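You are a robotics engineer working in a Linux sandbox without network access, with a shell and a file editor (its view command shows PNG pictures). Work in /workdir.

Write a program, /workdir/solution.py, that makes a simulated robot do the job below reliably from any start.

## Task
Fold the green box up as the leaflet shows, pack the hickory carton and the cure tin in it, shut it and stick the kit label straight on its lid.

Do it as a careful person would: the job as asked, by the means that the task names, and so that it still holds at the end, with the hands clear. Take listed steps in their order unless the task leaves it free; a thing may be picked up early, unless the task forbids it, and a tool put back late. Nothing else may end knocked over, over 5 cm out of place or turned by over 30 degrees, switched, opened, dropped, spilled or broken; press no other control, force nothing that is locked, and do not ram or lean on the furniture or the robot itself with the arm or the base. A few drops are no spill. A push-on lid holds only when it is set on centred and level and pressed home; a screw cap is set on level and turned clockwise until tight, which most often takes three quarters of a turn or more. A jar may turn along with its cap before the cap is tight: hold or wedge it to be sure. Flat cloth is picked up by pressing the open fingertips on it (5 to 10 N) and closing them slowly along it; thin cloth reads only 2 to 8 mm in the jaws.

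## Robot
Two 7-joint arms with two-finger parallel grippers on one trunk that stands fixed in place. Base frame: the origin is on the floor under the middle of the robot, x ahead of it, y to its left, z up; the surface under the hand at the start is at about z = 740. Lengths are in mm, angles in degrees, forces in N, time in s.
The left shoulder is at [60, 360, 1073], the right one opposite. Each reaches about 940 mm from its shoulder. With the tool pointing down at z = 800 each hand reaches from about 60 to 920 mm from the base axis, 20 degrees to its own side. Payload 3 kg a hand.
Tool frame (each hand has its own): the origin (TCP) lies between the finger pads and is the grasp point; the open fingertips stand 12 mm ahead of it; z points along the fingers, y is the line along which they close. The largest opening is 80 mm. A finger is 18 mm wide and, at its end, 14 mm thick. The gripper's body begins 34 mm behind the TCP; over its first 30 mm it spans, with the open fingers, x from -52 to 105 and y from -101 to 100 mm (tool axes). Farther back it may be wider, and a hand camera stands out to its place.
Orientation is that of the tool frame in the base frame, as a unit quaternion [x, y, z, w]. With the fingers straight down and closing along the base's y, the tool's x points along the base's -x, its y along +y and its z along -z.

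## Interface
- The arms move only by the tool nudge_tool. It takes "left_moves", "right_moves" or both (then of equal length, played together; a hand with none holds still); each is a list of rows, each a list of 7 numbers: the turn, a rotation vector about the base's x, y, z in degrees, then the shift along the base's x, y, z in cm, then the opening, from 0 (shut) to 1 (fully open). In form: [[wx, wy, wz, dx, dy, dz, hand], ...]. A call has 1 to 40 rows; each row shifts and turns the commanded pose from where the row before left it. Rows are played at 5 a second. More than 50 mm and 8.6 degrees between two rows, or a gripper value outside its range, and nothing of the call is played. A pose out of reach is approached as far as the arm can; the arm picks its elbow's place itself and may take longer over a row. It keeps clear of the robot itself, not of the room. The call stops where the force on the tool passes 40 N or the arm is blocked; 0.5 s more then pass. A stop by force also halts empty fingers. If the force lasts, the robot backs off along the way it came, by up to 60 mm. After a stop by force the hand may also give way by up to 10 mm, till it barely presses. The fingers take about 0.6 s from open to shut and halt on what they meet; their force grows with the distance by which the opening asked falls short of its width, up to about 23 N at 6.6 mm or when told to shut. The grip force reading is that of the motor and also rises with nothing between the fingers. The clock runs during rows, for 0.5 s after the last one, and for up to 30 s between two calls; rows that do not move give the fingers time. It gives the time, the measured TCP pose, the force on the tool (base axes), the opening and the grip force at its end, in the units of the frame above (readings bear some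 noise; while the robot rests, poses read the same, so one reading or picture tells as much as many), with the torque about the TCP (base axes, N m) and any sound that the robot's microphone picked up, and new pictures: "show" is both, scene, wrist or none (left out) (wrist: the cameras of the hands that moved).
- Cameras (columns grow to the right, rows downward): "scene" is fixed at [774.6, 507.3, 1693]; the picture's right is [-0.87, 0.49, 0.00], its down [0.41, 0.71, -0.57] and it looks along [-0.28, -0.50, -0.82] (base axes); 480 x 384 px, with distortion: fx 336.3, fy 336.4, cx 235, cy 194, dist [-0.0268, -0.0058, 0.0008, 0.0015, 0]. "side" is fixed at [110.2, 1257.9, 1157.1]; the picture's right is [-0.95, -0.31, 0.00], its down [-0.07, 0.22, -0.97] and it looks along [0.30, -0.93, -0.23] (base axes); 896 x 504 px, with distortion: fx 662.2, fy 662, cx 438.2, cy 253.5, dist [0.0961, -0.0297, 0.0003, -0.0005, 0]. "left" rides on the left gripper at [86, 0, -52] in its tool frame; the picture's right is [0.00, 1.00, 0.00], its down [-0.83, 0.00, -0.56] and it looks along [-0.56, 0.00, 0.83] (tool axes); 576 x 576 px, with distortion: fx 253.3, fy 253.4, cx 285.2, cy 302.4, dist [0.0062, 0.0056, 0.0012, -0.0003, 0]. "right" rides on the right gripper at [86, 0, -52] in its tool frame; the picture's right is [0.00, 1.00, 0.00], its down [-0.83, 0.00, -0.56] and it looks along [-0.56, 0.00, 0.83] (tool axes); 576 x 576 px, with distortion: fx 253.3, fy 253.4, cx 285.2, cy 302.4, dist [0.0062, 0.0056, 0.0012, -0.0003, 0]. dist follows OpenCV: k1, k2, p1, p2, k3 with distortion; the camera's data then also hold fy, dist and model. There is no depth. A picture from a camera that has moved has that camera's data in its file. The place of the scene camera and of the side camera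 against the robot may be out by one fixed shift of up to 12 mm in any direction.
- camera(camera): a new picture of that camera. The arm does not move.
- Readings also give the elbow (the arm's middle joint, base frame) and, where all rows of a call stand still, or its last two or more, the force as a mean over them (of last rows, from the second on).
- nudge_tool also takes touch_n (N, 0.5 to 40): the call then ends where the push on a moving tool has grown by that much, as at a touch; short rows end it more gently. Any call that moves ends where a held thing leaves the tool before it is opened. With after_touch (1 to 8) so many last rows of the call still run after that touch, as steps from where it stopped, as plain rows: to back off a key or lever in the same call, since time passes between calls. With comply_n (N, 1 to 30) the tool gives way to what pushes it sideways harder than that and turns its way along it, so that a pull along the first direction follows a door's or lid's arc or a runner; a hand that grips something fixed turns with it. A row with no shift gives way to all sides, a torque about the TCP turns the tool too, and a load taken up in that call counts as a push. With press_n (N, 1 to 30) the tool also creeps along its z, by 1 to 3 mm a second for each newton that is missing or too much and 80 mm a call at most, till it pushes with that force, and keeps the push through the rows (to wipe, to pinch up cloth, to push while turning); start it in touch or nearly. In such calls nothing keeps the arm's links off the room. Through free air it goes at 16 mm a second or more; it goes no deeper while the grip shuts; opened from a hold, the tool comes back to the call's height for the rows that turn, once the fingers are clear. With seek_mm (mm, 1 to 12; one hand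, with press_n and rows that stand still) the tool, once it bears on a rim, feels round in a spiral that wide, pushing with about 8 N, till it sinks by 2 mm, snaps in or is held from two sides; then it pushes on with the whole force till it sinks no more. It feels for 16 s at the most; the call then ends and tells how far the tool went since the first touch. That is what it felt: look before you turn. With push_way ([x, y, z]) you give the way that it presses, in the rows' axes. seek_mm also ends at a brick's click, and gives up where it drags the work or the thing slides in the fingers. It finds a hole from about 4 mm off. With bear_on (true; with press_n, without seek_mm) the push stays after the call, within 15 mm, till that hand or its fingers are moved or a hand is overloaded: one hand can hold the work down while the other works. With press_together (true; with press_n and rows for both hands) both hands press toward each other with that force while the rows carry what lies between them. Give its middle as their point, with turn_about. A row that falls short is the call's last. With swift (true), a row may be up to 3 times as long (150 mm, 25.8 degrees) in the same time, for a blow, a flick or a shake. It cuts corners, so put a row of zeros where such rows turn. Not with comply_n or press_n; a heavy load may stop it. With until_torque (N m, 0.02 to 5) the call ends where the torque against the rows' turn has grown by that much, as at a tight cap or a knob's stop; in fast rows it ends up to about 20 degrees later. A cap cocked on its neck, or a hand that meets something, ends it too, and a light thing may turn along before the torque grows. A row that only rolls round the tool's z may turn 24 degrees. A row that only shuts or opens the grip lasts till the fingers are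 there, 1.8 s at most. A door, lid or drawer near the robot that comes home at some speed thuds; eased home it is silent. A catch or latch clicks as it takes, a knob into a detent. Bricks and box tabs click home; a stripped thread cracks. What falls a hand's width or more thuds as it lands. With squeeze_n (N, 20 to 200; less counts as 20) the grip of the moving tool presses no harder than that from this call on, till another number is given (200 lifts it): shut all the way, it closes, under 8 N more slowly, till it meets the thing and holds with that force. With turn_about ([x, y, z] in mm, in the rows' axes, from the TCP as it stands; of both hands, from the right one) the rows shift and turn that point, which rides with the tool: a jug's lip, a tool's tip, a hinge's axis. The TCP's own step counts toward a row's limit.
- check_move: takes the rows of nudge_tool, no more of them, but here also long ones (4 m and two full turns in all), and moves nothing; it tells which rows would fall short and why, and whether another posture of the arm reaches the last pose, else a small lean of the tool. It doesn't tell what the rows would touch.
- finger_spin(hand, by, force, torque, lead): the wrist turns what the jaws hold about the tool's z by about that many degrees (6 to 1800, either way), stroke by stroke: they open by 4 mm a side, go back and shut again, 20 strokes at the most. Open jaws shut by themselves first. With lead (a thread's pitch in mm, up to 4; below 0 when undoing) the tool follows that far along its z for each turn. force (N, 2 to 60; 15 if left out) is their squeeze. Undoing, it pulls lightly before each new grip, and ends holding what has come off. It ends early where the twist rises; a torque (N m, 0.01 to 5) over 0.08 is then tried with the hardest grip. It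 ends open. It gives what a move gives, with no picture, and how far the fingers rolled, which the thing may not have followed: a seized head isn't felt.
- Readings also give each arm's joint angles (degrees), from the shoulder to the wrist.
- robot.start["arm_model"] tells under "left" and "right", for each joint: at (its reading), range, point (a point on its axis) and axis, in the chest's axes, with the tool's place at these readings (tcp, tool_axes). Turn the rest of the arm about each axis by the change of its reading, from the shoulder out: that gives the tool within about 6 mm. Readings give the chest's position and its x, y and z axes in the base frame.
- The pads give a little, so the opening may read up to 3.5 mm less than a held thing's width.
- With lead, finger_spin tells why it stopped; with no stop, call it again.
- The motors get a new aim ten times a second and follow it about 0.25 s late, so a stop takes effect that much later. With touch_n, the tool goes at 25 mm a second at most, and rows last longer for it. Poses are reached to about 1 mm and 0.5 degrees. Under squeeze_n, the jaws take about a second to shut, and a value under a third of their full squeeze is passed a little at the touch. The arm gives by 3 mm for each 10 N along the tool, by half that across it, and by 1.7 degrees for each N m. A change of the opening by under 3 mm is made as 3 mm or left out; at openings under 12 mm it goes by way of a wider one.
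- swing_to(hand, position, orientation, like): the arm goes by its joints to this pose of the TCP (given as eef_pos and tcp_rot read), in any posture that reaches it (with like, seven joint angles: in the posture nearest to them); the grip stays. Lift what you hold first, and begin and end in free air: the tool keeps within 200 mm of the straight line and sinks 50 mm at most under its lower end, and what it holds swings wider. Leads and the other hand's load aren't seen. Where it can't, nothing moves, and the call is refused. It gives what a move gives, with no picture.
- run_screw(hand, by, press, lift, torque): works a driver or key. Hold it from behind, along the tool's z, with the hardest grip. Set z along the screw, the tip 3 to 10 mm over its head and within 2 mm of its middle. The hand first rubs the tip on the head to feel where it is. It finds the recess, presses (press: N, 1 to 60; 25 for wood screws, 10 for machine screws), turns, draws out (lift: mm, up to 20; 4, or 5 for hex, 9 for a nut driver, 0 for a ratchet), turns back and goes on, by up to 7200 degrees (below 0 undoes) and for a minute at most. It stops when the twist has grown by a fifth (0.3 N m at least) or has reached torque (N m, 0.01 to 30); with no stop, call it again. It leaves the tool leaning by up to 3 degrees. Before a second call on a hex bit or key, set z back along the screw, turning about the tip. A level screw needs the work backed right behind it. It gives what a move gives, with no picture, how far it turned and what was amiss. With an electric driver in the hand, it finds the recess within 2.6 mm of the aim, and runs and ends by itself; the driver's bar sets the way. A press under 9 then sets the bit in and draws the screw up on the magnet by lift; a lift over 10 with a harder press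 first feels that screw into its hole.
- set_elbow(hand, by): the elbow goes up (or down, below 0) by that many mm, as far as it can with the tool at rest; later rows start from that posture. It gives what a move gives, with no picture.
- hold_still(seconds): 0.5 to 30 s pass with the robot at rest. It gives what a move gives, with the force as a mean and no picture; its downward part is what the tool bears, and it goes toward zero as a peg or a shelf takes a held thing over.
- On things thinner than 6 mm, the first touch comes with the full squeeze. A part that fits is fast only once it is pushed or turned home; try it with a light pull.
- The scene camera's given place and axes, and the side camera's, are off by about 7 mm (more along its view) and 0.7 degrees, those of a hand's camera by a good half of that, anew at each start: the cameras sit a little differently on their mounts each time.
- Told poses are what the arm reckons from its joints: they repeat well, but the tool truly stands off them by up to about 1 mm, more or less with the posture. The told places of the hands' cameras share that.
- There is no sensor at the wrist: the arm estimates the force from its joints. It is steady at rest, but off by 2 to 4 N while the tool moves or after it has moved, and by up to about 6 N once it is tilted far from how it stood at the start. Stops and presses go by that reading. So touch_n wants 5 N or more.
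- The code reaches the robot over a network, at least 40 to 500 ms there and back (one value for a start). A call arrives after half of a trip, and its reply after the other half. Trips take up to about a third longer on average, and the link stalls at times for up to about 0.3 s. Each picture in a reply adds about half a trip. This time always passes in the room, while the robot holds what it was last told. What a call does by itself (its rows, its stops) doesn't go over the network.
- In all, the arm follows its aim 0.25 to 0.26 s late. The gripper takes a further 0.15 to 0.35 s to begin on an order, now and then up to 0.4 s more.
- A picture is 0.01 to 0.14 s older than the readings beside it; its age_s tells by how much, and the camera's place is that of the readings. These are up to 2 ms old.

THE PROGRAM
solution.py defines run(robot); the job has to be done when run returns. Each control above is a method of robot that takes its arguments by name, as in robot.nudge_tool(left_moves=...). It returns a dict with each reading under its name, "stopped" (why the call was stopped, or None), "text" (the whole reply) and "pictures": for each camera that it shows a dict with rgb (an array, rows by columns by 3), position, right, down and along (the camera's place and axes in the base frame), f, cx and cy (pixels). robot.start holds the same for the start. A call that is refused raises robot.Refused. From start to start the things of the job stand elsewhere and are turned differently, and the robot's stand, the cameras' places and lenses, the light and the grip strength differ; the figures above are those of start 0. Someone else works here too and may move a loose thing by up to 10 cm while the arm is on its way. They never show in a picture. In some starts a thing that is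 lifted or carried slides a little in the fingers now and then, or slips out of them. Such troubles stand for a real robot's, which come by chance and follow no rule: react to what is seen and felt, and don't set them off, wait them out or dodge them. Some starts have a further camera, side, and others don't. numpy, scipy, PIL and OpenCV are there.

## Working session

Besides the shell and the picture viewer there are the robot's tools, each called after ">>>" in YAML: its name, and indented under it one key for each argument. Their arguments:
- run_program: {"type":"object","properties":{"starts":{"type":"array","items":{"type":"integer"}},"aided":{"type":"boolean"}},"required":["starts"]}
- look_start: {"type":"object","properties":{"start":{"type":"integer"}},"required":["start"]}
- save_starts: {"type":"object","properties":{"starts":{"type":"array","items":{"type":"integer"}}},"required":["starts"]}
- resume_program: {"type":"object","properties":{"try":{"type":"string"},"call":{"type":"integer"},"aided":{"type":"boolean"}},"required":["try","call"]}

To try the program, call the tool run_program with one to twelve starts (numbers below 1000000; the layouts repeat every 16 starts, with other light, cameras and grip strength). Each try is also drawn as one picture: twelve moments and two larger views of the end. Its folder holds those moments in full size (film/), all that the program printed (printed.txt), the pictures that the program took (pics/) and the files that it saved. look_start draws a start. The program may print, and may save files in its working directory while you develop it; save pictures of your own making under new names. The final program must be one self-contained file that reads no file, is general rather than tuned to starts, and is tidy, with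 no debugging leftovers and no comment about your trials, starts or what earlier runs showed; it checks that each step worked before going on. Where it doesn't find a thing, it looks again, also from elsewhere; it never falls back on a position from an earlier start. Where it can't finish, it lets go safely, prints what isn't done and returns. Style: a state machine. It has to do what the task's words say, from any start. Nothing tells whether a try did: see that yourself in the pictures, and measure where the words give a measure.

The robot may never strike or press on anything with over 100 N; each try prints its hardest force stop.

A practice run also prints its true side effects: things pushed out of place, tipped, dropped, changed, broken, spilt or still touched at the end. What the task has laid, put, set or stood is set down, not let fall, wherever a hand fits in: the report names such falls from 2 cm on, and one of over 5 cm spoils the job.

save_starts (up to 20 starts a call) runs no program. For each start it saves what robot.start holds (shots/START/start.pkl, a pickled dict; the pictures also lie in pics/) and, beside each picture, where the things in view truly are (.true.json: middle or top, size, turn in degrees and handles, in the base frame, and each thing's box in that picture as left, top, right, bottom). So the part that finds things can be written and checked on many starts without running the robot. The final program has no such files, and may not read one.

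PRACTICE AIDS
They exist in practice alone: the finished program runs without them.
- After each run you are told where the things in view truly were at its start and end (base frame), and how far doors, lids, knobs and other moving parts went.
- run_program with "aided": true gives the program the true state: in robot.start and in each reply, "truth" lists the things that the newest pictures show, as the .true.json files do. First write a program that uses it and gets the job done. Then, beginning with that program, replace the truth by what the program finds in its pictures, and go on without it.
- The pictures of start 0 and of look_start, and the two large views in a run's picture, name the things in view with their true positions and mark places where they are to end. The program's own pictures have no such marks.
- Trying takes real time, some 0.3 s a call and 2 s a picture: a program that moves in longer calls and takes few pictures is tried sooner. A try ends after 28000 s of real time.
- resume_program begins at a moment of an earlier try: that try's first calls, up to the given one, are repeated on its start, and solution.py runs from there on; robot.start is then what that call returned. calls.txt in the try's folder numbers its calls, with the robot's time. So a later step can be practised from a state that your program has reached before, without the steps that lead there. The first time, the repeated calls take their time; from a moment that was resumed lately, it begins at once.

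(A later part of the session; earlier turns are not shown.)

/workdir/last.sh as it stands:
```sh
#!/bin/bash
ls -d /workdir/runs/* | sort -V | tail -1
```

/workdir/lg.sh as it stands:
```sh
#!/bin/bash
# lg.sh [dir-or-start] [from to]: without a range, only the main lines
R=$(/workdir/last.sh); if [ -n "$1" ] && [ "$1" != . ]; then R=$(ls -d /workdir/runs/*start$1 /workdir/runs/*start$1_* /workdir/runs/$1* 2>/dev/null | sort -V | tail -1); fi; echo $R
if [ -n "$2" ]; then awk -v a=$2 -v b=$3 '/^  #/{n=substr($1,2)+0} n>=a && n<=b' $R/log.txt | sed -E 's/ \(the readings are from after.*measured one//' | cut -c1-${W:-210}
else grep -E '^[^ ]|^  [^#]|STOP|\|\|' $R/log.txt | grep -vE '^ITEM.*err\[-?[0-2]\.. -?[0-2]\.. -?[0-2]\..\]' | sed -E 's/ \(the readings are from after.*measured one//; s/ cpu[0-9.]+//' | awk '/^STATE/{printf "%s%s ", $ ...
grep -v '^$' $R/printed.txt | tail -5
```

```bash
cd /workdir; cat src/e_folds.py
```

```text
# ---------------------------------------------------------------- moves on the box, in its own frame

FRONT_CREASE = vec(0, -HALF_V, CARD / 2)
BACK_CREASE = vec(0, HALF_V, CARD / 2)
LID_CREASE = BACK_CREASE + Z * WALL_HEIGHT
ROLL_V = -28.0  # where a side wall is rolled, clear of the upright lid
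FLOOR_HOLD = (-40, 32), rot(X, -40) * FORWARD, 26  # spot, turn and force of the hand that pins the floor


def lean(angle, toward=0):
    """Tips the top of the tool toward a heading."""
    return rot(rot(Z, toward).apply(Y), angle)


def ray(angle):
    """The direction at an angle over the table, from +v toward -v."""
    return vec(0, cos(angle), sin(angle))


def hold_down(arms, side, spot, turn, force):
    """Pin the card to the table with the open fingertips."""
    arms.one(side, [way((*spot, 14), turn, 80)], step=45)
    if not arms.one(side, [way((*spot, -5), turn, 80)], step=2, touch_n=5):
        raise Trouble("no card under the fingers")
    arms.press(side, force, rows=5, bear_on=True)


def pinch(arms, side, thickest=8):
    arms.one(side, [jaws(0)] * 2)
    if not 0.8 < arms.gap(side) < thickest:
        raise Trouble(f"the {HAND[side]} hand has {arms.gap(side):.1f} mm in its jaws")


def unpinch(arms, side, outward=110):
    clear = drawn_back(arms.at(side), 50)
    arms.one(side, [jaws(45)] * 3 + [clear, moved(clear, side * outward, -10, 40)])


def pinch_front_wall(arms, side, angle):
    """Take the front wall from above and stand it upright. Gives the grip, for the right hand."""
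    grip = way((60, -HALF_V, 42), lean(10) * OUTWARD, 56)
    wall = -HALF_V - 42 * cos(angle) / 2
    arms.sided(side, [way((200, -80, 230), grip.turn, 56), way((60, wall - 2, 110), grip.turn),
                      way((60, wall, 42), grip.turn), grip], step=35)
    pinch(arms, side)
    return mirrored(side, grip._replace(gap=0))


def pinch_side_wall(arms, side):
    """Take a rolled side wall from above, near its front end. Gives the grip."""
    grip = way((WALL_U, -45, 48), rot(X, 30) * FORWARD, 40)
    arms.sided(side, [way((220, -80, 220), grip.turn, 40), moved(grip, 0, -40, 77), grip])
    pinch(arms, side, 14)
    return mirrored(side, grip._replace(gap=0))


def carry_box(arms, side, grip, pose):
    """Slide the pinched box to a pose, which becomes the frame."""
    arms.one(side, [moved(grip, 0, 0, 4)], step=4)
    arms.frame = pose
    arms.one(side, [moved(grip, 0, 0, 4)], step=15, angle=4)
    arms.one(side, [grip], step=2)


def prise_front_wall(arms):
    """Push a corner of the fingers against the flat wall's edge and lift the wall by friction.

    Gives the v of the wall's crease, for the blank slides a little.
    """
    turn, toe, u = rot(Z, 20) * FORWARD, vec(-9, -14, 0), 12
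    arms.one(RIGHT, [way((u, -75, 8), turn, 0)], step=45)
    arms.one(RIGHT, [way((u, -75, 3.5), turn)], step=4)
    arms.press(RIGHT, 6)
    table, crease = arms.at(RIGHT).tip[2] - CARD - 0.4, -HALF_V
    arms.one(RIGHT, [way((u, -75, 10), turn), way((u, -140, 8), turn, spot=toe)])
    hold_down(arms, LEFT, *FLOOR_HOLD)
    for _ in range(4):
        aim = crease - WALL_HEIGHT + 5
        arms.one(RIGHT, [way((u, aim - 12, table), turn, spot=toe), STILL], step=5)
        idle = arms.force(RIGHT)[1]
        for _ in range(5):
            arms.one(RIGHT, [way((u, aim, table), turn, spot=toe), STILL], step=4, loaded=True)
            push = idle - arms.force(RIGHT)[1]
            if push > 7:
                break
            aim += max(1.5, 0.7 * (8 - push))
        crease = (arms.at(RIGHT).tip + turn.apply(toe))[1] + WALL_HEIGHT
        arms.one(RIGHT, [way(vec(u, crease, table) + (crease - aim) * ray(180 - angle), turn, spot=toe)
                         for angle in (1, 2, 3, 4, 5.5, 7, *range(9, 46, 3))], step=4, loaded=True)
        if idle - arms.force(RIGHT)[1] > 3.5:
            return crease
        arms.one(RIGHT, [way((u, crease - 80, z), turn, spot=toe) for z in (45, 8)], step=15)
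    raise Trouble("the front wall does not come up")


def fold_front_wall(arms, angle):
    """The left hand pins the floor; the right one bends the front wall far past upright."""
    def behind(wall, radius):
        turn = rot(X, np.interp(wall, (40, 130), (0, 28))) * FORWARD
        spot = vec(55, crease, CARD / 2) + radius * ray(180 - wall) + CARD / 2 * ray(270 - wall)
        return way(spot, turn, 0, (-9, 0, 0))

    holder = FLOOR_HOLD[1]
    arms.both({LEFT: [way((-130, 60, 240), FORWARD, 80), way((-70, 100, 130), holder)],
               RIGHT: [way((150, -60, 240), FORWARD, 0), way((30, -90, 110), rot(Z, 20) * FORWARD)]}, step=45)
    if angle < 12:
        crease = prise_front_wall(arms)
        arms.one(RIGHT, [behind(30, 68), behind(15, 80), behind(6, 70)], step=10)
    else:
        crease = -HALF_V
        hold_down(arms, LEFT, *FLOOR_HOLD)
        arms.one(RIGHT, [behind(45, 115), behind(6, 80)], step=20)
    arms.one(RIGHT, [behind(8, 60)] + [behind(wall, 55) for wall in range(20, 133, 7)], step=10)
    for wall in (145, 151, 156, 160, 163, 166, 169, 172, 175):
        arms.one(RIGHT, [behind(wall, 55), STILL], step=10, loaded=True)
        if np.linalg.norm(arms.force(RIGHT)) > 19:
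            break
    arms.one(RIGHT, [behind(wall, 55) for wall in range(130, 55, -12)] + [behind(60, 120)], step=15)
    arms.one(LEFT, [way((-60, 50, 130), holder)], step=40)


def crease_back_wall(arms, grip):
    """The left hand pins the lid; the right one lifts the floor by the front wall, about the back crease."""
    def lifted(angle):
        return swung(swung(grip, FRONT_CREASE, X, min(0.75 * angle, 44)), BACK_CREASE, X, -angle)

    holder = lean(15, 180) * upright(180)
    arms.one(LEFT, [way((-60, 215, 110), holder, 80)], step=40)
    hold_down(arms, LEFT, (-60, 215), holder, 21)
    arms.one(RIGHT, [lifted(angle) for angle in np.linspace(0, 78, 19)[1:]], step=14, loaded=True)
    arms.one(RIGHT, [lifted(angle) for angle in range(78, 39, -6)], step=20, loaded=True)
    arms.one(LEFT, [way((-65, 215, 40), holder), way((-220, 210, 170), holder)], step=40)
    arms.one(RIGHT, [lifted(angle) for angle in range(36, -1, -6)], step=20, loaded=True)
    unpinch(arms, RIGHT)


def fold_back_wall(arms, slope):
    """The right hand pins a side flap; the left one draws the lid over by its far edge."""
    def behind(angle):
        turn = rot(X, np.interp(angle, (45, 80), (10, 0))) * FORWARD
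        overlap = np.interp(angle, (35, 90), (34, 24))
        spot = vec(-20, HALF_V, 0) + 252 * ray(angle) - overlap * (Z if angle < 90 else ray(angle))
        return way(spot, turn, 0, (9, 0, 0))

    holder = lean(12) * OUTWARD
    start = moved(behind(slope), 0, 25, 0)
    arms.both({LEFT: [way((-150, 120, 330), FORWARD, 0), moved(start, 0, -10, 75)],
               RIGHT: [way((222, 0, 130), holder, 80)]}, step=45)
    hold_down(arms, RIGHT, (222, 0), holder, 20)
    arms.one(LEFT, [start, behind(slope)], step=20)
    arms.one(LEFT, [behind(angle) for angle in np.linspace(slope, 156, 24)[1:]], step=28, loaded=True)
    arms.one(LEFT, [behind(angle) for angle in range(145, 49, -8)] + [moved(behind(49), 0, 0, 110)], step=36)
    arms.one(RIGHT, [way((230, 0, 120), holder)], step=40)


def fold_back_ear(arms, side, wall):
    """One finger goes behind the ear and takes it in, past its place."""
    def behind(ear, off=0):
        tilt = wall if off else wall + min(14, 90 - wall) * cos(ear)
        spot = BACK_CREASE + WALL_U * X + rot(X, tilt).apply(42 * Y + rot(Y, -ear).apply((50, 0, -10 - off)))
        turn = lean(35, np.interp(ear, (30, 95), (0, -30))) * upright(np.interp(ear, (5, 95), (0, -90)))
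        return way(spot, turn, 70, (0, -42, 0))

    start = behind(0, 14)
    arms.sided(side, [moved(start, 45, 0, 130), moved(start, 45, 0, 20), start], step=35)
    arms.sided(side, [behind(ear) for ear in range(10, 151, 10)], step=15, angle=8.5, loaded=True)
    arms.sided(side, [behind(ear) for ear in range(135, 78, -14)] + [moved(behind(80), 25, -15, 60)], step=20)


def fold_front_ear(arms, side):
    def before(ear, off=0):
        normal = rot(Z, ear).apply(-Y)
        spot = vec(WALL_U, -HALF_V, 42) + rot(Z, ear).apply(46 * X)
        return way(spot + normal * (CARD / 2 + finger_extent(FORWARD, normal) + off), lean(12) * FORWARD, 0)

    start = before(-40, 8)
    arms.sided(side, [moved(start, 20, 0, 75), moved(start, 0, 0, 45), start], step=35)
    arms.sided(side, [before(ear) for ear in range(-30, 161, 10)], step=15, loaded=True)
    arms.sided(side, [before(ear) for ear in range(144, 79, -16)] + [moved(before(80), 30, 0, 80)], step=25)


def raise_side_flap(arms, side, grip, wall_is_loose):
    """The other hand tips the box by the front wall, so that a finger gets under the flap and creases it."""
    def under(u, v, z, tilt=40):
        return way((u, v, z), lean(tilt) * FORWARD, 80, (0, -40, 0))

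    def swing(angle):
        return under(HALF_U + 118 * cos(angle), np.interp(angle, (20, 70), (-35, -5)), CARD / 2 + 118 * sin(angle),
                     np.interp(angle, (20, 90), (40, 15)))

    arms.sided(side, [under(275, -35, 130), under(275, -35, 14)], step=35)
    tipped = swung(swung(grip, FRONT_CREASE, X, 24 * wall_is_loose), HALF_V * Y, X, -24)
    arms.one(-side, [tipped], step=15)
    arms.sided(side, [under(226, -35, 14)], step=15)
    arms.one(-side, [grip], step=10)
    arms.press(-side, 10, bear_on=True)
    arms.sided(side, [swing(angle) for angle in range(14, 95, 8)], step=20, loaded=True)
    arms.sided(side, [swing(angle) for angle in range(85, 39, -9)] + [moved(swing(40), 30, 0, 70)], step=25)


def astride_wall(u, z, tilt, gap):
    """The jaws astride a side wall, the outer finger's inner face at u."""
    return way((u, ROLL_V, z), lean(tilt) * FORWARD, gap, (0, -gap / 2, 0))


def curl_side_flap(arms, side):
    """Push the flap up with the back of a finger, and roll its end over the ears and down inside."""
    def pushing(u, z):
        return way((u, ROLL_V, z), lean(14) * FORWARD, 42, (0, 35, 0))

    def up(angle):
        return pushing(HALF_U + 114 * cos(angle), CARD / 2 + 114 * sin(angle))

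    def over(angle):
        radius = np.interp(angle, (20, 80), (42, 48))
        return pushing(104 - radius * cos(angle), 68 + radius * sin(angle))

    arms.sided(side, [pushing(245, 170), pushing(240, 60), up(31)], step=35)
    arms.sided(side, [up(angle) for angle in range(40, 91, 10)], step=22, loaded=True)
    arms.sided(side, [over(angle) for angle in (80, 70, 60, 50, 40, 30, 20, 12)], step=10, loaded=True)
    arms.sided(side, [astride_wall(112, 45, 10, 42)], step=6, loaded=True)


def gather_side_flap(arms, side):
    """Take a flap that is curled already, but has sprung open, between the wide open jaws."""
    arms.sided(side, [astride_wall(u, z, 10, 80) for u, z in ((260, 170), (162, 130), (162, 45))], step=25)
    arms.sided(side, [astride_wall(112, 45, 10, 80)] + [astride_wall(112, 45, 10, gap) for gap in (68, 55, 42)],
               step=8, loaded=True)


def seat_side_wall(arms, side):
    """Close the jaws on the curled flap and press it down with the palm until its tabs click home."""
    def settled(z, gap):
        return way((WALL_U, ROLL_V, z), FORWARD, gap)

    arms.sided(side, [astride_wall(112, 36, 6, 42), astride_wall(111, 33, 3, 33), STILL, astride_wall(110, 31, 0, 25),
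                      STILL, astride_wall(110, 30, 0, 19), STILL, settled(30, 0), STILL, STILL], step=6, loaded=True)
    for _ in range(6):
        arms.sided(side, [astride_wall(110, arms.at(side).tip[2], 0, arms.gap(side) + 5), STILL], step=6)
        arms.press(side, 22, rows=6)
        z = arms.at(side).tip[2]
        arms.sided(side, [settled(z + 6, None), STILL, jaws(0), STILL, STILL, settled(z, 0), STILL], step=6)
        home = arms.gap(side) < 10.4 and arms.at(side).tip[2] < 22.7
        if home:
            break
    arms.sided(side, [jaws(28)] * 3 + [settled(100, 28), way((220, -40, 170), FORWARD)])
    return home


def on_tuck(back, slope, tuck, gap, u=0):
    """Astride the tuck flap, for given angles of the back wall, the lid over the table and the tuck."""
    spot = BACK_CREASE + u * X + WALL_HEIGHT * ray(back) + LID_LENGTH * ray(slope) + 34 * ray(slope + tuck)
    return way(spot, rot(X, max(slope + tuck, 72) - 90) * OUTWARD, gap)


def hold_by_tuck(arms, side, box, back, slope, u=0):
    """Pinch the tuck, bring the back wall and the lid to the given angles and lean on them."""
    now, goal = vec(box["back"], box.lid_slope, box["tuck"]), vec(back, slope, 0)
    start = on_tuck(*now, 64, u)
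    above = drawn_back(start, 50)
    arms.sided(side, [way((220, 40, 310), OUTWARD, 64), way((u + 40, above.tip[1] - 20, 290), above.turn), above, start],
               step=35)
    pinch(arms, side)
    steps = int(np.abs(goal - now).max() / 5) + 2
    arms.sided(side, [on_tuck(*angles, 0, u) for angles in np.linspace(now, goal, steps)[1:]], step=15)
    arms.press(side, 7, bear_on=True)


def fold_wing(arms, side, slope):
    """Hook the wing, take it round to the lid's inner face and squeeze it flat there."""
    tilt = rot(X, slope - 90)

    def hooked(wing):
        radius, finger = (46, 49) if wing < 90 else (np.interp(wing, (90, 120), (32, 44)), 35)
        spot = LID_CREASE + LID_U * X + tilt.apply(rot(Z, -wing).apply((radius, CARD / 2, 76)))
        return way(spot, tilt * lean(np.interp(wing, (60, 120), (55, 74))) * OUTWARD, 70, (0, finger, 0))

    def astride(u, gap):
        return way(LID_CREASE + LID_U * X + tilt.apply((u, -2, 76)), hooked(128).turn, gap)

    start, clear = hooked(-14), way((260, 40, 280), OUTWARD)
    arms.sided(side, [clear, moved(start, 70, 0, 50), moved(start, 40, 0, 0), start], step=35, angle=8.5)
    arms.sided(side, [hooked(wing) for wing in (0, 15, 30, 45, 60, 75, 89, 100, 114, 128)], step=12, loaded=True)
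    for gap in (40, 22, 11):
        arms.sided(side, [astride(-27, gap), STILL, STILL], step=12, loaded=True)
    arms.sided(side, [astride(-27, 60), STILL, STILL, astride(20, 60), astride(80, 60)], step=12)
    arms.sided(side, [clear], step=35, angle=8.5)


def fold_tuck(arms, side):
    """With the tuck in the jaws, lay the lid back under it until the crease is bent past square."""
    arms.sided(side, [on_tuck(90, 101 - 76 * t, 106 * t, 0) for t in np.linspace(0, 1, 21)[1:]], step=20, loaded=True)
    arms.sided(side, [on_tuck(90, 25 + 60 * t, 106 - 56 * min(1, 1.3 * t), 0) for t in np.linspace(0, 1, 9)[1:]],
               step=20, loaded=True)


def shut_lid(arms, slope, tuck):
    """The left hand bends the tuck under and steers it in behind the front wall; the right one backs the box."""
    def driving(lid, flap, tilt, gap=None):
        corner, turn = LID_CREASE + LID_LENGTH * ray(lid), rot(X, tilt) * OUTWARD
        outer = corner + CARD / 2 * ray(lid + flap - 90)
        if gap is None:
            normal = ray(lid - 90)
            gap = (corner + CARD / 2 * normal - outer - 35 * ray(lid + flap)) @ normal / (ray(tilt) @ normal)
        extra = 14 if lid + flap < 179 + tilt else 0
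        return way(outer + (35 + extra) * ray(lid + flap), turn, gap, (0, gap / 2 + extra, 0))

    def drive(old, new, steps):
        arms.sided(LEFT, [driving(*key) for key in np.linspace(old, new, steps + 1)[1:]], step=8, loaded=True)

    def on_lid(lid, gap, tilt):
        spot = LID_CREASE + 86 * ray(lid) + CARD / 2 * ray(lid - 90)
        return way(spot, rot(X, tilt) * OUTWARD, gap, (0, -gap / 2, 0))

    backstop = rot(Y, 20) * rot(X, -32) * upright(90)
    start = driving(slope, tuck - 15, 0, 70)
    arms.one(RIGHT, [way((330, 60, 200), upright(45), 80)], step=35)
    arms.sided(LEFT, [way((200, 20, 320), OUTWARD, 70), moved(start, 0, 0, 45), start], step=35)
    drive((slope, tuck - 15, 0, 70), (slope, tuck, 0, 70), 2)
    drive((slope, tuck, 0, 70), (88, tuck + 10, 0, 70), 5)
    drive((88, tuck + 10, 0, 70), (100, 78, 0, 70), 5)
    drive((100, 80, 0, 70), (122, 88, 12, 70), 5)
    arms.one(RIGHT, [way(spot, backstop) for spot in ((190, 105, 130), (100, 105, 70), (20, 100, 42), (20, 75, 42))])
    drive((122, 88, 12, 70), (130, 95, 15, 56), 4)
    drive((130, 95, 15), (140, 115, 20), 5)
    drive((140, 115, 20), (149, 115, 25), 3)
    drive((149, 115, 25), (157, 115, 28), 3)
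    drive((157, 115, 28), (164, 110, 28), 3)
    arms.sided(LEFT, [on_lid(*key) for key in np.linspace((165, 52, 28), (167, 70, 24), 5)], step=8, loaded=True)
    arms.sided(LEFT, [on_lid(171, 70, 20), on_lid(175, 70, 16), on_lid(179, 70, 12)], step=6, loaded=True)
    arms.one(RIGHT, [way((20, 100, 45), backstop), way((190, 105, 130), backstop), way((260, 60, 220), upright(45))])
    arms.press(LEFT, 12, rows=8)
    arms.sided(LEFT, [way((0, -75, 120), OUTWARD), way((60, -75, 200), OUTWARD)], step=20)


# ---------------------------------------------------------------- moves with the label

LABEL_SPOT = vec(19, 0, WALL_HEIGHT + CARD)  # where the leaflet shows it, in the box frame


def on_overhang(v, z, gap):
    """In the label's frame: the lower finger's inner edge at (v, z), the jaws astride the end that juts out."""
    return way((0, v, z), rot(X, 25) * OUTWARD, gap, (0, gap / 2, 0))


def peel_label(arms, side):
    """Bend the label's free end up with one finger, pinch it and peel the label off its backing."""
    arms.one(side, [on_overhang(-70, 58, 56), on_overhang(-53, 58, 56)], step=10)
    arms.one(side, [on_overhang(v, z, 56) for v, z in ((-50, 60), (-46, 65), (-42, 71), (-38, 77))], step=3)
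    arms.one(side, [on_overhang(-38, 77, gap) for gap in (48, 40, 32, 24, 16, 8, 0, 0)])
    arms.one(side, [on_overhang(-34, 96, 0)], step=4)
    arms.one(side, [on_overhang(-10, 140, 0)], step=6)
    arms.one(side, [on_overhang(0, 200, 0)], step=10)


def press_on_lid(arms, side, u, v, stay=False):
    """Press with the shut fingertips on the lid, leaning back from the label's front end."""
    turn = rot(X, -20 * stay) * upright(90 - 90 * side)
    arms.one(side, [way((u, v, 95), turn, 0), way((u, v, 75), turn)], step=25)
    if not arms.one(side, [way((u, v, 58), turn)], step=3, touch_n=6):
        raise Trouble("no lid under the fingers")
    arms.press(side, 10, bear_on=stay)
    if not stay:
        arms.one(side, [way((u, v, 85), turn)], step=15)


def lay_label(arms, side, free_length):
    """Set the label's far edge on the lid, have the other hand press it there and slide out from under it."""
    turn = rot(X, 45) * upright(90 - 90 * side)
    edge = LABEL_SPOT + Y * LABEL_LENGTH / 2

    def lowered(angle, short=0):
        return way(edge + (free_length - short) * ray(180 - angle), turn, 0)

    arms.one(side, [moved(lowered(52, -2), 0, 0, 12)], step=15)
    arms.one(side, [lowered(52, -2)], step=6)
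    arms.one(side, [lowered(45), lowered(38), lowered(30, 0.5), lowered(22, 1), lowered(17, 2), lowered(12, 3)], step=4)
    arms.one(-side, [way((-side * 170, 60, 150), rot(X, -20) * upright(90 + 90 * side), 0)])
    press_on_lid(arms, -side, edge[0], 40, stay=True)
    arms.one(side, [jaws(20)] * 3)
    arms.one(side, [way((edge[0], -36, 86), turn), way((edge[0], -75, 88), turn)], step=3)
    arms.one(side, [way((edge[0], -110, 110), turn), way((side * 230, -60, 220), upright(90 - 90 * side))])
    arms.one(-side, [moved(arms.at(-side), 0, 0, 20)])
```

```bash
cd /workdir; cat src/f_job.py; cat dev/dbg.py
```

```text
# ---------------------------------------------------------------- the job

class Job:
    """The state machine. Each state looks, hands over if its part is done, and else acts and comes again."""

    VISITS = 7

    def __init__(self, robot):
        self.arms = Arms(robot)
        self.mounts = {side: np.zeros(6) for side in SIDES}
        self.box = self.room = self.label = None
        self.edge = 0.0
        self.lies = {}
        self.packed = set()
        self.worked = []       # creases that were bent since the last look
        self.fresh = False     # nothing was touched since the last look
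        self.carrier = None    # the hand that carries an item

    def run(self, state=None):
        state, visits = state or self.survey, Counter()
        while state:
            visits[state] += 1
            if visits[state] > self.VISITS:
                print(f"Not done: gave up at the step '{state.__doc__.splitlines()[0]}' and did not go on.")
                break
            try:
                state = state()
            except Trouble as trouble:
                print(f"{state.__name__}: {trouble}")
                self.let_go()
        self.let_go()

    def let_go(self):
        """Set down what is carried, open both hands and take them up."""
        arms = self.arms
        arms.frame, self.fresh = TABLE, False
        for side in sorted(SIDES, key=lambda side: -arms.at(side).tip[2]):
            try:
                here = arms.at(side)
                if side == self.carrier and arms.gap(side) > arms.asked_gap[side] + 1:
                    arms.one(side, [moved(here, 0, 0, 5 - here.tip[2])], step=5, touch_n=6)
                    here = arms.at(side)
                if here.tip[2] < 290:
                    clear = drawn_back(here, 50)
                    arms.one(side, [jaws(arms.gap(side) + 24)] * 3 + [clear, moved(clear, 0, 0, max(0, 290 - clear.tip[2]))],
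                             step=20)
            except Trouble as trouble:
                print(f"letting go: {trouble}")
        self.carrier = None

    # ------------------------------------------------------------ looking

    def snap(self, paths):
        self.arms.both({side: path + [STILL] * 2 for side, path in paths.items()}, step=45, angle=8.4, show="wrist")
        return [View(self.arms, side, self.mounts[side]) for side in paths]

    def lookout(self, side, v=20):
        """The way to a place from which this hand's camera sees the whole box."""
        goal, here = mirrored(side, way((250, v, 360), lean(20) * OUTWARD, 80)), self.arms.at(side)
        path = []
        if here.tip[2] < 280:
            path.append(Way(vec(side * max(side * here.tip[0], 210), here.tip[1], 290)))
        if (goal.turn * here.turn.inv()).magnitude() > np.radians(130):
            path.append(way((side * 230, v, 320), FORWARD))
        return path + [goal]

    def look(self):
        """Measure the box with both hand cameras, and make its frame the arms' frame."""
        box, arms = self.box, self.arms
        if not self.fresh:
            views = []
            for v in (20, -70, 110):
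                middle = placed(box.pose, MIDDLE * (box["back"] < 30))
                arms.frame = vec(np.clip(middle[0] - 60 * (box["back"] < 30), 420, 600), np.clip(middle[1], 0, 210), WORK_YAW)
                views = self.snap({side: self.lookout(side, v) for side in SIDES})
                if follow_box(box, views, self.worked) > 0.6:
                    break
            else:
                raise Trouble("the box does not look as it should")
            for side in SIDES:
                arms.spread_elbow(side)
            self.worked, self.fresh, self.views = [], True, views
        arms.frame = box.pose.copy()
        return box

    def bend(self, creases):
        """Note what the creases should come to in the move that follows."""
        for crease, angle in creases.items():
            self.box[crease] = angle
        self.worked, self.fresh = self.worked + list(creases), False

    def bring_box(self, side, grip, x, y):
        goal = vec(x, y, WORK_YAW)
        if self.is_off(goal, 8, 2):
            self.box.state[:3] = goal
            carry_box(self.arms, side, grip, goal)
        self.fresh = False

    def is_off(self, goal, distance, angle):
        pose = self.box.pose
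        return np.linalg.norm(pose[:2] - goal[:2]) > distance or abs(wrap(pose[2] - goal[2])) > angle

    @property
    def flat_pose(self):
        return vec(self.edge + 165, WORK_Y[LEFT], WORK_YAW)

    @property
    def work_x(self):
        return float(np.clip(500, self.edge + 85, self.edge + 235))

    # ------------------------------------------------------------ states

    def survey(self):
        """find the things on the table"""
        self.arms.frame, views = TABLE, []
        for left, right in (((400, 300, 180), (400, -150, 180)), ((540, 330, 90), (540, -100, 120)),
                            ((540, 200, 269), (540, -200, 270))):
            views += self.snap({side: [way((x, y, 300), upright(heading), 80)]
                                for side, (x, y, heading) in zip(SIDES, (left, right))})
        self.box = find_blank(views)
        if self.box is None:
            raise Trouble("the blank is not in sight")
        spread = np.r_[20, 20, 10, np.zeros(len(SLOT))]
        fit_edges(self.box, views, spread, (12, 8))
        if fit_edges(self.box, views, spread, mounts=list(self.mounts.values())) < 0.7:
            raise Trouble("the blank is not clearly seen")
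        self.edge = find_table_edge(views)
        self.label = find_label(views, self.edge)
        self.lies = {item: find_item(item, views, self.edge) for item in ITEMS}
        if self.label is None or None in self.lies.values():
            raise Trouble("the label, the carton or the tin is not in sight")
        self.room = Room(views, self.edge, self.box.hulls() + [footprint(lie) for lie in self.lies.values()],
                         [placed(self.label.pose, FEEDER)])
        self.arms.both({LEFT: [way((500, 300, 300), upright(180))]}, step=45, angle=8.4)
        return self.clear_table

    def clear_table(self):
        """move the carton and the tin out of the way"""
        banned = work_area(slide_paths(self.box.pose, self.flat_pose), self.work_x)
        in_way = [item for item in ITEMS if (banned & Plan.cover([footprint(self.lies[item], -8)])).any()]
        if not in_way:
            return self.place_blank
        item = max(in_way, key=lambda item: self.lies[item].pose[1])
        lie = self.locate(item)
        others = Plan.cover([footprint(self.lies[other], 45) for other in ITEMS if other != item])
        goal = parking_place(lie, banned | others, self.room, self.edge)
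        if goal is None:
            raise Trouble(f"there is no room for the {item.name}")
        grip = self.pick(item, 34)
        above = way((*goal[:2], grip.tip[2] + 34), upright(goal[2]) * upright(0).inv() * ITEM_GRIP)
        self.arms.one(LEFT, [above])
        self.lies[item] = Lie(goal, lie.size)
        self.set_down(moved(above, 0, 0, -34), 80)
        self.locate(item)
        return self.clear_table

    def place_blank(self):
        """slide the blank to where it is folded"""
        arms = self.arms
        self.look()
        if not self.is_off(self.flat_pose, 20, 5) and abs(self.box.pose[0] - self.flat_pose[0]) < 10:
            return self.raise_front
        plan = next_cage(slide_paths(self.box.pose, self.flat_pose), self.room)
        if plan is None:
            raise Trouble("there is no way to get at the blank")
        cage, poses = plan

        def caged(stages):
            return {side: [way(in_notch(edges, pose[None], turn, play)[0] + Z * z, turn, 0) for pose, z, play in stages]
                    for side, (edges, turn) in cage.items()}

        arms.frame, self.fresh = TABLE, False
        arms.both(caged([(poses[0], 150, 9), (poses[0], 14, 9)]), step=45, angle=8.4)
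        arms.both(caged([(poses[0], 0.9, 9), (poses[0], 0.9, 2.5)]), step=3)
        arms.both(caged([(pose, 0.9, 2.5) for pose in poses[1:]]), step=11, loaded=True)
        self.box.state[:3] = poses[-1]
        arms.both(caged([(poses[-1], 3, 8), (poses[-1], 150, 8)]), step=40)
        return self.place_blank

    def raise_front(self):
        """fold up the front wall"""
        box = self.look()
        if box["front"] > 58:
            return self.raise_back
        if box["front"] < 12 and self.is_off(self.flat_pose, 26, 8):
            return self.place_blank
        angle = box["front"]
        self.bend({"front": 86, ("front ear", LEFT): -24, ("front ear", RIGHT): -24})
        fold_front_wall(self.arms, angle)
        return self.raise_front

    def raise_back(self):
        """fold up the back wall"""
        arms, box = self.arms, self.look()
        if box["back"] > 52:
            return self.fold_ears
        slope = box["back"] + 0.75 * box["lid"]
        if slope < 22:
            grip, slope = pinch_front_wall(arms, RIGHT, box["front"]), 27
            self.bring_box(RIGHT, grip, min(self.work_x, self.edge + 175), WORK_Y[LEFT])
            self.bend({"back": slope})
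            crease_back_wall(arms, grip)
        self.bend({"back": 64})
        fold_back_wall(arms, slope)
        return self.raise_back

    def fold_ears(self):
        """fold in the four ears"""
        arms, box = self.arms, self.look()
        for side in SIDES:
            ears = [ear for ear in ("back ear", "front ear") if box[ear, side] < 58]
            if ears:
                grip = pinch_front_wall(arms, -side, box["front"])
                self.bring_box(-side, grip, self.work_x, WORK_Y[side])
                arms.press(-side, 8, bear_on=True)
                self.bend({(ear, side): 78 for ear in ears})
                if "back ear" in ears:
                    fold_back_ear(arms, side, box["back"])
                if "front ear" in ears:
                    fold_front_ear(arms, side)
                unpinch(arms, -side)
                return self.fold_ears
        return self.roll_right

    def roll_right(self):
        """roll the right wall over its ears"""
        return self.roll_left if self.roll(RIGHT) else self.roll_right

    def roll_left(self):
        """roll the left wall over its ears"""
        return self.pack if self.roll(LEFT) else self.roll_left

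    def is_rolled(self, side):
        return self.box["outer", side] > 80 and self.box["rim", side] + self.box["inner", side] > 160

    def roll(self, side):
        arms, box = self.arms, self.look()
        if self.is_rolled(side):
            return True
        first = not self.is_rolled(-side)
        if box["outer", side] < 35 or self.is_off(vec(self.work_x, WORK_Y[side], WORK_YAW), 30, 12):
            grip = pinch_front_wall(arms, -side, box["front"])
            self.bring_box(-side, grip, self.work_x, WORK_Y[side])
            if box["outer", side] < 35:
                self.bend({("outer", side): 48})
                raise_side_flap(arms, side, grip, first)
            unpinch(arms, -side)
            return False
        if first:
            hold_by_tuck(arms, -side, box, 72, 86, 30)
            arms.press(-side, 7, path=[mirrored(-side, on_tuck(87, 101, 0, 0, 30))], step=8, bear_on=True)
        else:
            pinch_front_wall(arms, -side, box["front"])
            arms.press(-side, 10, bear_on=True)
        curled = box["rim", side] + box["inner", side] > 60
        self.bend({("outer", side): 50, ("rim", side): 45, ("inner", side): 60})
        (gather_side_flap if curled else curl_side_flap)(arms, side)
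        if seat_side_wall(arms, side):
            box.state[[SLOT[name, side] for name in ("outer", "rim", "inner", "front ear", "back ear")]] = 90
            box["front"] = box["back"] = 90
            self.worked = [("outer", side)]
        unpinch(arms, -side, 200)
        return False

    def pack(self):
        """pack the carton and the tin"""
        arms, box = self.arms, self.look()
        for item, u in zip(ITEMS, (40, -40)):
            if item in self.packed:
                continue
            lie = self.locate(item)
            grip = self.pick(item, 95)
            arms.frame, self.fresh = box.pose.copy(), False
            turn = lean(-np.sign(u) * 8) * FORWARD * upright(0).inv() * ITEM_GRIP
            z = grip.tip[2] + CARD + 6
            arms.one(LEFT, [way((-260, -25, 107), turn), way((u, -25, 107), turn), way((u, 0, 85), turn),
                            way((u, 5, 50), turn)])
            self.set_down(way((u, 5, z), turn), lie.size[1] + 12)
            arms.one(LEFT, [way((u, -30, 115), turn), way((-230, -30, 150), turn)])
            self.packed.add(item)
            return self.pack
        return self.fold_wings

    def fold_wings(self):
        """fold in the lid's wings"""
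        arms, box = self.arms, self.look()
        sides = [side for side in (RIGHT, LEFT) if box["wing", side] < 66]
        if not sides:
            return self.fold_tuck
        side = sides[0]
        if side == RIGHT and self.is_off(vec(self.work_x, WORK_Y[RIGHT], WORK_YAW), 25, 6):
            self.bring_box(LEFT, pinch_side_wall(arms, LEFT), self.work_x, WORK_Y[RIGHT])
            unpinch(arms, LEFT)
            return self.fold_wings
        self.bend({("wing", side): 85})
        hold_by_tuck(arms, -side, box, 90, 101)
        fold_wing(arms, side, 101)
        unpinch(arms, -side, 220)
        return self.fold_wings

    def fold_tuck(self):
        """crease the tuck flap"""
        arms, box = self.arms, self.look()
        if box["tuck"] > 35:
            return self.shut
        grip = pinch_side_wall(arms, LEFT)
        arms.press(LEFT, 10, bear_on=True)
        hold_by_tuck(arms, RIGHT, box, 90, 101)
        self.bend({"tuck": 53, "lid": 0})
        box["lid"] = -20
        fold_tuck(arms, RIGHT)
        unpinch(arms, RIGHT, 220)
        self.bring_box(LEFT, grip, self.work_x - 10, SHUT_Y)
        unpinch(arms, LEFT)
        return self.fold_tuck

    def shut(self):
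        """shut the lid"""
        arms, box = self.arms, self.look()
        if box.lid_slope > 174:
            return self.stick_label
        slope, tuck = box.lid_slope, box["tuck"]
        self.bend({"lid": 90})
        box["tuck"] = box["wing", LEFT] = box["wing", RIGHT] = 90
        shut_lid(arms, slope, tuck)
        return self.shut

    def stick_label(self):
        """stick the label on the lid"""
        arms, box = self.arms, self.look()
        side = self.face_label()
        peel_label(arms, side)
        arms.frame, self.fresh = box.pose.copy(), False
        arms.one(side, [way((side * 150, -20, 210), rot(X, 45) * upright(90 - 90 * side)),
                        way((LABEL_SPOT[0], 0, 190), rot(X, 45) * upright(90 - 90 * side))], step=20)
        lay_label(arms, side, 89)
        for v in (2, -36):
            press_on_lid(arms, -side, LABEL_SPOT[0], v)
        return self.finish

    def finish(self):
        """check the result"""
        self.look()
        return None

    # ------------------------------------------------------------ items and label

    def face_label(self):
        """Bring a hand over the label's free end, measure the label and make its frame the arms' frame."""
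        arms = self.arms
        for side in (RIGHT, LEFT):
            arms.frame = self.label.pose.copy()
            turn = rot(X, 25) * upright(90 - 90 * side)
            if arms.can_reach(side, [way((0, -60, 200), turn), way((0, -90, 70), turn), way((0, -38, 77), turn)]):
                break
        else:
            raise Trouble("the label is out of reach")
        views = self.snap({side: [way((0, -20, 230), upright(90 - 90 * side), 80)]})
        if fit_edges(self.label, views, vec(6, 6, 3, 0)) < 0.6:
            raise Trouble("the label is not clearly seen")
        arms.frame = self.label.pose.copy()
        arms.one(side, [way((0, -85, 130), turn, 56)], step=40)
        return side

    def locate(self, item):
        """Look at an item from near by; where it is gone, look for it all over the left of the table."""
        self.arms.frame, views = TABLE, []
        x, y = self.lies[item].pose[:2]
        for spot, heading in (((np.clip(x - 20, 400, 760), np.clip(y, 200, 620), 190), 180), ((450, 300, 300), 180),
                              ((600, 330, 300), 90), ((600, 200, 300), 180), ((600, 250, 300), 260)):
            views += self.snap({LEFT: [way(spot, upright(heading), 80)]})
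            lie = find_item(item, views, self.edge)
            if lie:
                self.lies[item] = lie
                return lie
        raise Trouble(f"the {item.name} is not in sight")

    def pick(self, item, lift):
        """Take an item across its width with the left hand and lift it. Gives the grip."""
        arms = self.arms
        for _ in range(3):
            pose, size = self.lies[item]
            headings = [180 + wrap(pose[2] + flip - 180) for flip in (0, 180)]
            heading = max((h for h in headings if 70 <= h <= 265),
                          key=lambda h: min(20, self.room.clearance(pose * (1, 1, 0) + hand_footprint(h)).min()) - abs(h - 180) / 100)
            grip = way((*pose[:2], size[2] - 10), rot(Z, heading) * ITEM_GRIP, 80)
            lie = find_item(item, self.snap({LEFT: [moved(grip, 0, 0, 130), moved(grip, 0, 0, 70)]}), self.edge)
            if lie is None:
                self.locate(item)
                continue
            self.lies[item] = lie
            if np.linalg.norm(lie.pose[:2] - pose[:2]) < 8 and abs(wrap(lie.pose[2] - pose[2], 180)) < 6:
                break
        else:
            raise Trouble(f"the {item.name} does not keep still")
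        arms.one(LEFT, [moved(grip, 0, 0, 18)])
        if arms.one(LEFT, [grip], step=5, touch_n=8):
            raise Trouble(f"the fingers met something beside the {item.name}")
        arms.one(LEFT, [jaws(size[1] - 6)] * 2)
        if abs(arms.gap(LEFT) - size[1] + 1.5) > 3:
            raise Trouble(f"the {item.name} is not in the jaws")
        self.carrier = LEFT
        arms.one(LEFT, [moved(grip, 0, 0, lift)._replace(gap=None)])
        return grip

    def set_down(self, place, gap):
        """Lower the carried item until it stands, at place or a little above it, and let go."""
        arms = self.arms
        arms.one(LEFT, [moved(place, 0, 0, 14)])
        arms.one(LEFT, [moved(place, 0, 0, -1)], step=4, touch_n=6)
        arms.one(LEFT, [jaws(gap)] * 3 + [moved(place, 0, 0, 55)._replace(gap=gap)])
        self.carrier = None


ITEM_GRIP = lean(-8) * upright(0)


def run(robot):
    Job(robot).run()


# ================================================================ DEBUG LAYER
import os as _os, pickle as _pk, sys as _sys, time as _time, base64 as _b64, zlib as _zl, traceback as _tb
np.set_printoptions(precision=1, suppress=True, linewidth=250, formatter={'float': lambda x: '%.0f' % x})
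_log = open('log.txt', 'w')
def print(*a):
    _log.write(' '.join(str(x) for x in a)+'\n'); _log.flush()
_NAMES = {'front': 'front wall', 'back': 'back wall', 'lid': 'lid', 'tuck': 'tuck flap', 'outer': 'outer wall', 'rim': 'wall top', 'inner': 'inner wall', 'front ear': 'front ear', 'back ear': 'back ear', 'wing': 'lid wing'}
_SH = {'front': 'F', 'back': 'B', 'lid': 'lid', 'tuck': 'tk', 'outer': 'O', 'rim': 'T', 'inner': 'I', 'front ear': 'fe', 'back ear': 'be', 'wing': 'w'}
def _tn(c): return 'green box '+(_NAMES[c] if isinstance(c, str) else HAND[c[1]]+' '+_NAMES[c[0]])
def _sh(c): return _SH[c] if isinstance(c, str) else HAND[c[1]][0].upper()+_SH[c[0]]
class _D: n = 0; job = None; truth = {}; fresh = {}; looks = 0; reading = None
def _where():
    f = _sys._getframe(2); out = []
    while f and f.f_code.co_name != 'run':
        if f.f_code.co_name not in ('both', 'one', 'sided', 'press', 'call', '<lambda>', '<dictcomp>') and not f.f_code.co_name.startswith('_'): out.append('%s:%d' % (f.f_code.co_name, f.f_lineno))
        f = f.f_back
    return out[0] if out else ''
class _Spy:
    def __init__(s, robot): s.r = robot; s.start = robot.start; s.Refused = robot.Refused
    def __getattr__(s, name):
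        def call(**kw):
            _D.n += 1; r = getattr(s.r, name)(**kw)
            if name != 'nudge_tool':
                print('  #%d %s %s' % (_D.n, name, r['text'][:150].replace('\n', ' / ') if name == 'check_move' else (np.array(kw['like']), np.array(r[kw['hand']+'_joint angles'])) if name == 'swing_to' else '')); return r
            _D.fresh = {t['name']: t for t in r.get('truth') or []}; _D.truth.update(_D.fresh); a = _D.job.arms; old = a.reading; a.reading = _D.reading = r
            t = '  #%d %s t=%.0f' % (_D.n, _where(), r['time_s'])
            for side in SIDES:
                if HAND[side]+'_moves' in kw: t += ' | %s%s F%s g%.1f' % (HAND[side][0], np.array2string(a.at(side).tip, formatter={'float': lambda x: '%.1f' % x}), a.force(side), a.gap(side))
            a.reading = old
            if r['stopped']: t += ' TOUCH' if 'as much as was asked' in r['stopped'] else ' STOP: '+str(r['stopped'])[:200]
            extra = [l for l in r['text'].split('\n') if not l.startswith(('left_', 'right_', 'time_s', 'chest', 'left joints', 'right joints', 'stops so far')) and l.strip() and l != r['stopped']]
            if 'out of reach' in r['text'] or 'blocked' in r['text']: t += ' J%s%s' % (np.array(r['left_joint angles']), np.array(r['right_joint angles']))
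            if extra: t += ' || '+' / '.join(extra)[:250]
            b = _D.fresh.get('green box')
            if b:
                t += ' ## '+' '.join('%s=%.0f' % (_sh(c), _D.fresh[_tn(c)]['now']) for c in SLOT if _tn(c) in _D.fresh and 1.5 < abs(_D.fresh[_tn(c)]['now']) and not (abs(_D.fresh[_tn(c)]['now']-90) < 1.5 and c[0] in ('outer', 'rim', 'inner', 'front ear', 'back ear')))
                t += ' box%s y%.0f' % (local(a.frame, vec(*b['centre']))[:2], wrap(b['yaw']-a.frame[2])) + (' tilt%d' % b['tilt'] if b['tilt'] else '')
            print(t); return r
        return call
def _pack_reading(r):
    r = {k: v for k, v in r.items() if k != 'arm_model'}
    r['pictures'] = {k: dict(p, rgb=cv2.imencode('.png', np.asarray(p['rgb']))[1]) for k, p in r['pictures'].items()}
    return r
_follow = follow_box
def follow_box(box, views, worked=(), **kw):
    prior = box.state.copy(); t0 = _time.process_time(); q = _follow(box, views, worked, **kw); T = _D.fresh; _D.looks += 1
    _pk.dump(dict(reading=_pack_reading(_D.reading), prior=prior, worked=list(worked), mounts=_D.job.mounts, result=box.state.copy(), truth=dict(_D.truth), kw=kw), open('look%03d.pkl' % _D.n, 'wb'))
    t = 'LOOK #%d q=%.2f %s cpu%.1f' % (_D.n, q, box.pose, _time.process_time()-t0)
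    if 'green box' in T: t += ' err[%.1f %.1f %.1f]' % (*(box.pose[:2]-T['green box']['centre'][:2]), wrap(box.pose[2]-T['green box']['yaw']))
    for c in SLOT:
        tr = T.get(_tn(c), {}).get('now')
        if (abs(box[c]) > 3 or abs(tr or 0) > 3) and not (abs(box[c]-90) < 4 and abs((tr or 90)-90) < 4 and not isinstance(c, str)): t += ' %s=%.0f' % (_sh(c), box[c])+('(%.0f)' % tr if tr is not None and abs(tr-box[c]) > 3 else '')
    print(t)
    if CHEAT and 'green box' in T:
        for c in SLOT:
            if _tn(c) in T and abs(T[_tn(c)]['now']-box[c]) > 6: box[c] = T[_tn(c)]['now']
        if np.linalg.norm(box.pose[:2]-T['green box']['centre'][:2]) > 4: box.state[:3] = (*T['green box']['centre'][:2], T['green box']['yaw'])
        return 1
    return q
_find_item = find_item
def find_item(item, views, *a, **k):
    lie = _find_item(item, views, *a, **k); T = _D.truth.get(item.name)
    print('ITEM', item.name, lie and (lie.pose, lie.size[2]), T and lie and 'err[%.1f %.1f %.1f]' % (*(lie.pose[:2]-T['centre'][:2]), wrap(lie.pose[2]-T['yaw'], 180))); return lie
def _save_job(job, name):
    d = {k: v for k, v in job.__dict__.items() if k not in ('arms', 'views')}
    d['box'] = job.box and job.box.state; d['label'] = job.label and job.label.state; d['room'] = job.room and np.clip(job.room.distance, -60, 120).round().astype(np.int8)
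    d['lies'] = {i.name: l and tuple(l) for i, l in job.lies.items()}; d['packed'] = [i.name for i in job.packed]; d['asked'] = job.arms.asked_gap; d['state'] = name; d['n'] = _D.n
    open('state%03d.bin' % _D.n, 'wb').write(_b64.b64encode(_zl.compress(_pk.dumps(d))))
def _load_job(job, blob):
    d = _pk.loads(_zl.decompress(_b64.b64decode(blob))); N = {i.name: i for i in ITEMS}
    job.arms.asked_gap = d.pop('asked'); name = d.pop('state'); _D.n = d.pop('n'); job.__dict__.update(d); job.fresh = False
    job.box = Box(d['box']); job.label = Label(d['label'][:3], d['label'][3]); job.room = Room.__new__(Room); job.room.distance = d['room'].astype(float)
    job.lies = {N[k]: Lie(*l) for k, l in d['lies'].items()}; job.packed = {N[k] for k in d['packed']}
    return getattr(job, FIRST or name)
class _End(BaseException): pass
def _wrap_state(name):
    f = getattr(Job, name)
    def g(self):
        if name == STOP_AT: raise _End
        _save_job(self, name); print('STATE %s #%d t=%.0f' % (name, _D.n, self.arms.reading['time_s']))
        try: return f(self)
        except Trouble as e:
            print('TROUBLE', name, e); _D.troubles = getattr(_D, 'troubles', 0)+1
            if _D.troubles > MAX_TROUBLE: raise _End
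            raise
    g.__name__ = name; g.__doc__ = f.__doc__; setattr(Job, name, g)
for _n, _f in list(vars(Job).items()):
    if callable(_f) and (_f.__doc__ or 'A')[0].islower() and not _n.startswith('_'): _wrap_state(_n)
def run(robot):
    job = _D.job = Job(_Spy(robot))
    try: job.run(_load_job(job, BLOB) if BLOB else None)
    except _End: print('END')
    except Exception: print(_tb.format_exc())
    print('FINISHED #%d t=%.0f' % (_D.n, job.arms.reading['time_s']))
```

>>> resume_program:
  try: "090_start13"
  call: 131
  aided: true

```text
start 13: the program ran to its end; ended at 386 s after 11 calls; force stops 1, the hardest at 52 N; side effects: ck box flap is still touched; ck box right inner is still touched; picture: runs/092_start13/film.png
truly, at the start (base frame, mm): green box middle [557.0, 101.0, 741.0], turned -84.0 degrees; hickory carton middle [721.0, 413.0, 750.0], turned -80.0 degrees; green box inside top [561.0, 101.0, 743.0], turned -84.0 degrees; cure tin middle [501.0, 439.0, 750.0], turned 119.0 degrees; kit label middle [673.0, -256.0, 815.0], turned -63.0 degrees; green box right wall top middle [577.0, -75.0, 741.0], turned to 0.0 degrees (shut 90.0, open 0.0); green box right inner wall middle [581.0, -110.0, 741.0], turned to 0.0 degrees (shut 90.0, open 0.0); green box right outer wall middle [573.0, -40.0, 741.0], turned to 0.0 degrees (shut 90.0, open 0.0); green box right front ear middle [475.0, -44.0, 741.0], turned to -0.0 degrees (shut 90.0, open 0.0); green box right back ear middle [669.0, -23.0, 741.0], turned to 0.0 degrees (shut 90.0, open 0.0); label feeder middle [697.0, -245.0, 777.0], turned -63.0 degrees; green box front wall middle [459.0, 90.0, 741.0], turned to 0.0 degrees (shut 90.0, open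 0.0); green box back wall middle [656.0, 111.0, 741.0], turned to -0.0 degrees (shut 90.0, open 0.0); green box left inner wall middle [534.0, 311.0, 741.0], turned to 0.0 degrees (shut 90.0, open 0.0); green box right lid wing middle [767.0, 2.0, 741.0], turned to 0.0 degrees (shut 90.0, open 0.0); green box left wall top middle [538.0, 276.0, 741.0], turned to 0.0 degrees (shut 90.0, open 0.0)
truly, at the end (base frame, mm): green box middle [512.0, 224.0, 745.0], turned -94.0 degrees; hickory carton middle [725.0, 417.0, 750.0], turned 0.0 degrees; green box inside top [516.0, 223.0, 746.0], turned -94.0 degrees; cure tin middle [499.0, 523.0, 750.0], turned 180.0 degrees; kit label middle [673.0, -256.0, 815.0], turned -63.0 degrees; green box tuck flap middle [538.0, 215.0, 962.0], turned to -4.2 degrees (shut 90.0, open 0.0); green box right inner wall middle [504.0, 117.0, 845.0], turned to 0.5 degrees (shut 90.0, open 0.0); green box right wall top middle [504.0, 114.0, 810.0], turned to 4.3 degrees (shut 90.0, open 0.0); green box right front ear middle [467.0, 121.0, 774.0], turned to 90.0 degrees (shut 90.0, open 0.0); green box right outer wall middle [504.0, 115.0, 774.0], turned to 90.4 degrees (shut 90.0, open 0.0); green box right lid wing middle [579.0, 114.0, 877.0], turned to -81.0 degrees (shut 90.0, open 0.0); green box lid middle [564.0, 216.0, 871.0], turned to 21.2 degrees (shut 90.0, open 0.0); green box right back ear middle [543.0, 115.0, 775.0], turned to 90.0 degrees (shut 90.0, open 0.0); green box left lid wing middle [573.0, 337.0, 876.0], turned to 0.5 degrees (shut 90.0, open 0.0); green box front wall middle [445.0, 228.0, 777.0], turned to 88.1 degrees (shut 90.0, open 0.0); green box back wall middle [581.0, 217.0, 777.0], turned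 to 85.9 degrees (shut 90.0, open 0.0)
truly, parts that move: green box right wall top turns from 90 (shut) to 0 (open) degrees: 0 at the start, 0 to 4.4 on the way, 4.3 at the end; green box right inner wall turns from 90 (shut) to 0 (open) degrees: 0 at the start, 0 to 2.7 on the way, 0.5 at the end; green box right outer wall turns from 90 (shut) to 0 (open) degrees: 0 at the start, 0 to 90.4 on the way, 90.4 at the end; green box right front ear turns from 90 (shut) to 0 (open) degrees: -0 at the start, -0 to 90 on the way, 90 at the end; green box right back ear turns from 90 (shut) to 0 (open) degrees: 0 at the start, 0 to 90 on the way, 90 at the end; green box front wall turns from 90 (shut) to 0 (open) degrees: 0 at the start, 0 to 89.7 on the way, 88.1 at the end; green box back wall turns from 90 (shut) to 0 (open) degrees: -0 at the start, -0 to 85.9 on the way, 85.9 at the end; green box left inner wall turns from 90 (shut) to 0 (open) degrees: 0 at the start, 0 to 0 on the way, -0 at the end
```

```bash
cd /workdir; W=190 ./lg.sh 13 131 155
```

```text
/workdir/runs/092_start13
  #132 snap:1402 t=359 | l[-249.8 19.2 359.0] F[0 -1 -1] g79.8 | r[250.1 20.1 360.6] F[-0 -0 1] g79.6 ## Lfe=83 Lbe=74 RO=40 Rfe=86 Rbe=81 box[-0 0] y0
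LOOK #132 q=0.80 [499 204 -90] cpu0.6 err[-0.4 0.1 -0.4] F=90 B=53 lid=8 Lfe=84 Lbe=79(74) RO=42 Rfe=89 Rbe=85(81)
  #133 swing_to (array([-48, 10, 28, 126, 22, 74, -118]), array([-28, 5, 13, 107, 19, 74, -112]))
  #134 swing_to (array([1, 10, 28, 122, 23, 56, -72]), array([9, 10, 17, 103, 17, 60, -72]))
  #135 hold_by_tuck:1224 t=367 | l[-28.9 183.6 196.9] F[0 -0 0] g63.8 ## F=90 B=53 lid=9 Lfe=83 Lbe=74 RO=40 Rbe=81 box[0 0] y0
  #136 pinch:992 t=369 | l[-29.2 183.7 198.3] F[-0 -0 2] g2.8 ## F=90 B=53 lid=10 tk=9 Lfe=83 Lbe=74 RO=40 Rbe=81 box[0 4] y-1 tilt1
  #137 hold_by_tuck:1228 t=372 | l[-30.5 98.6 225.6] F[2 1 2] g2.8 ## F=90 B=72 lid=12 Lfe=83 Lbe=74 Rfe=86 Rbe=81 box[-1 -2] y0
  #138 hold_by_tuck:1229 t=373 | l[-30.6 99.2 225.4] F[1 1 6] g2.8 ## F=90 B=72 lid=13 tk=2 Lfe=83 Lbe=74 Rfe=86 Rbe=81 box[-1 -2] y0
  #139 roll:1599 t=377 | l[-30.2 38.4 226.2] F[0 -0 6] g2.8 ## F=90 B=85 lid=17 Lfe=83 Lbe=74 Rfe=86 Rbe=81 box[-1 -3] y0
  #140 curl_side_flap:1181 t=381 | r[241.1 -27.2 52.8] F[4 -3 5] g40.8 ## B=86 lid=17 Lbe=74 RO=42 Rfe=86 Rbe=81 box[-4 1] y-1
  #141 curl_side_flap:1182 t=383 | r[142.8 -28.0 107.5] F[3 -3 2] g40.8 ## F=88 B=86 lid=18 RO=85 RT=4 RI=3 Rw=-25 box[-6 4] y0
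  #142 curl_side_flap:1183 t=386 | r[117.1 -25.7 106.8] F[5 -5 2] g40.0 STOP: stopped in row 7 (right hand): the force on the tool passed its limit at 52 N ## F=88 B=86 lid=21 tk=-4 RT=4 Rw=
TROUBLE roll_right stopped in row 7 (right hand): the force on the tool passed its limit at 52 N
END
FINISHED #142 t=386
```

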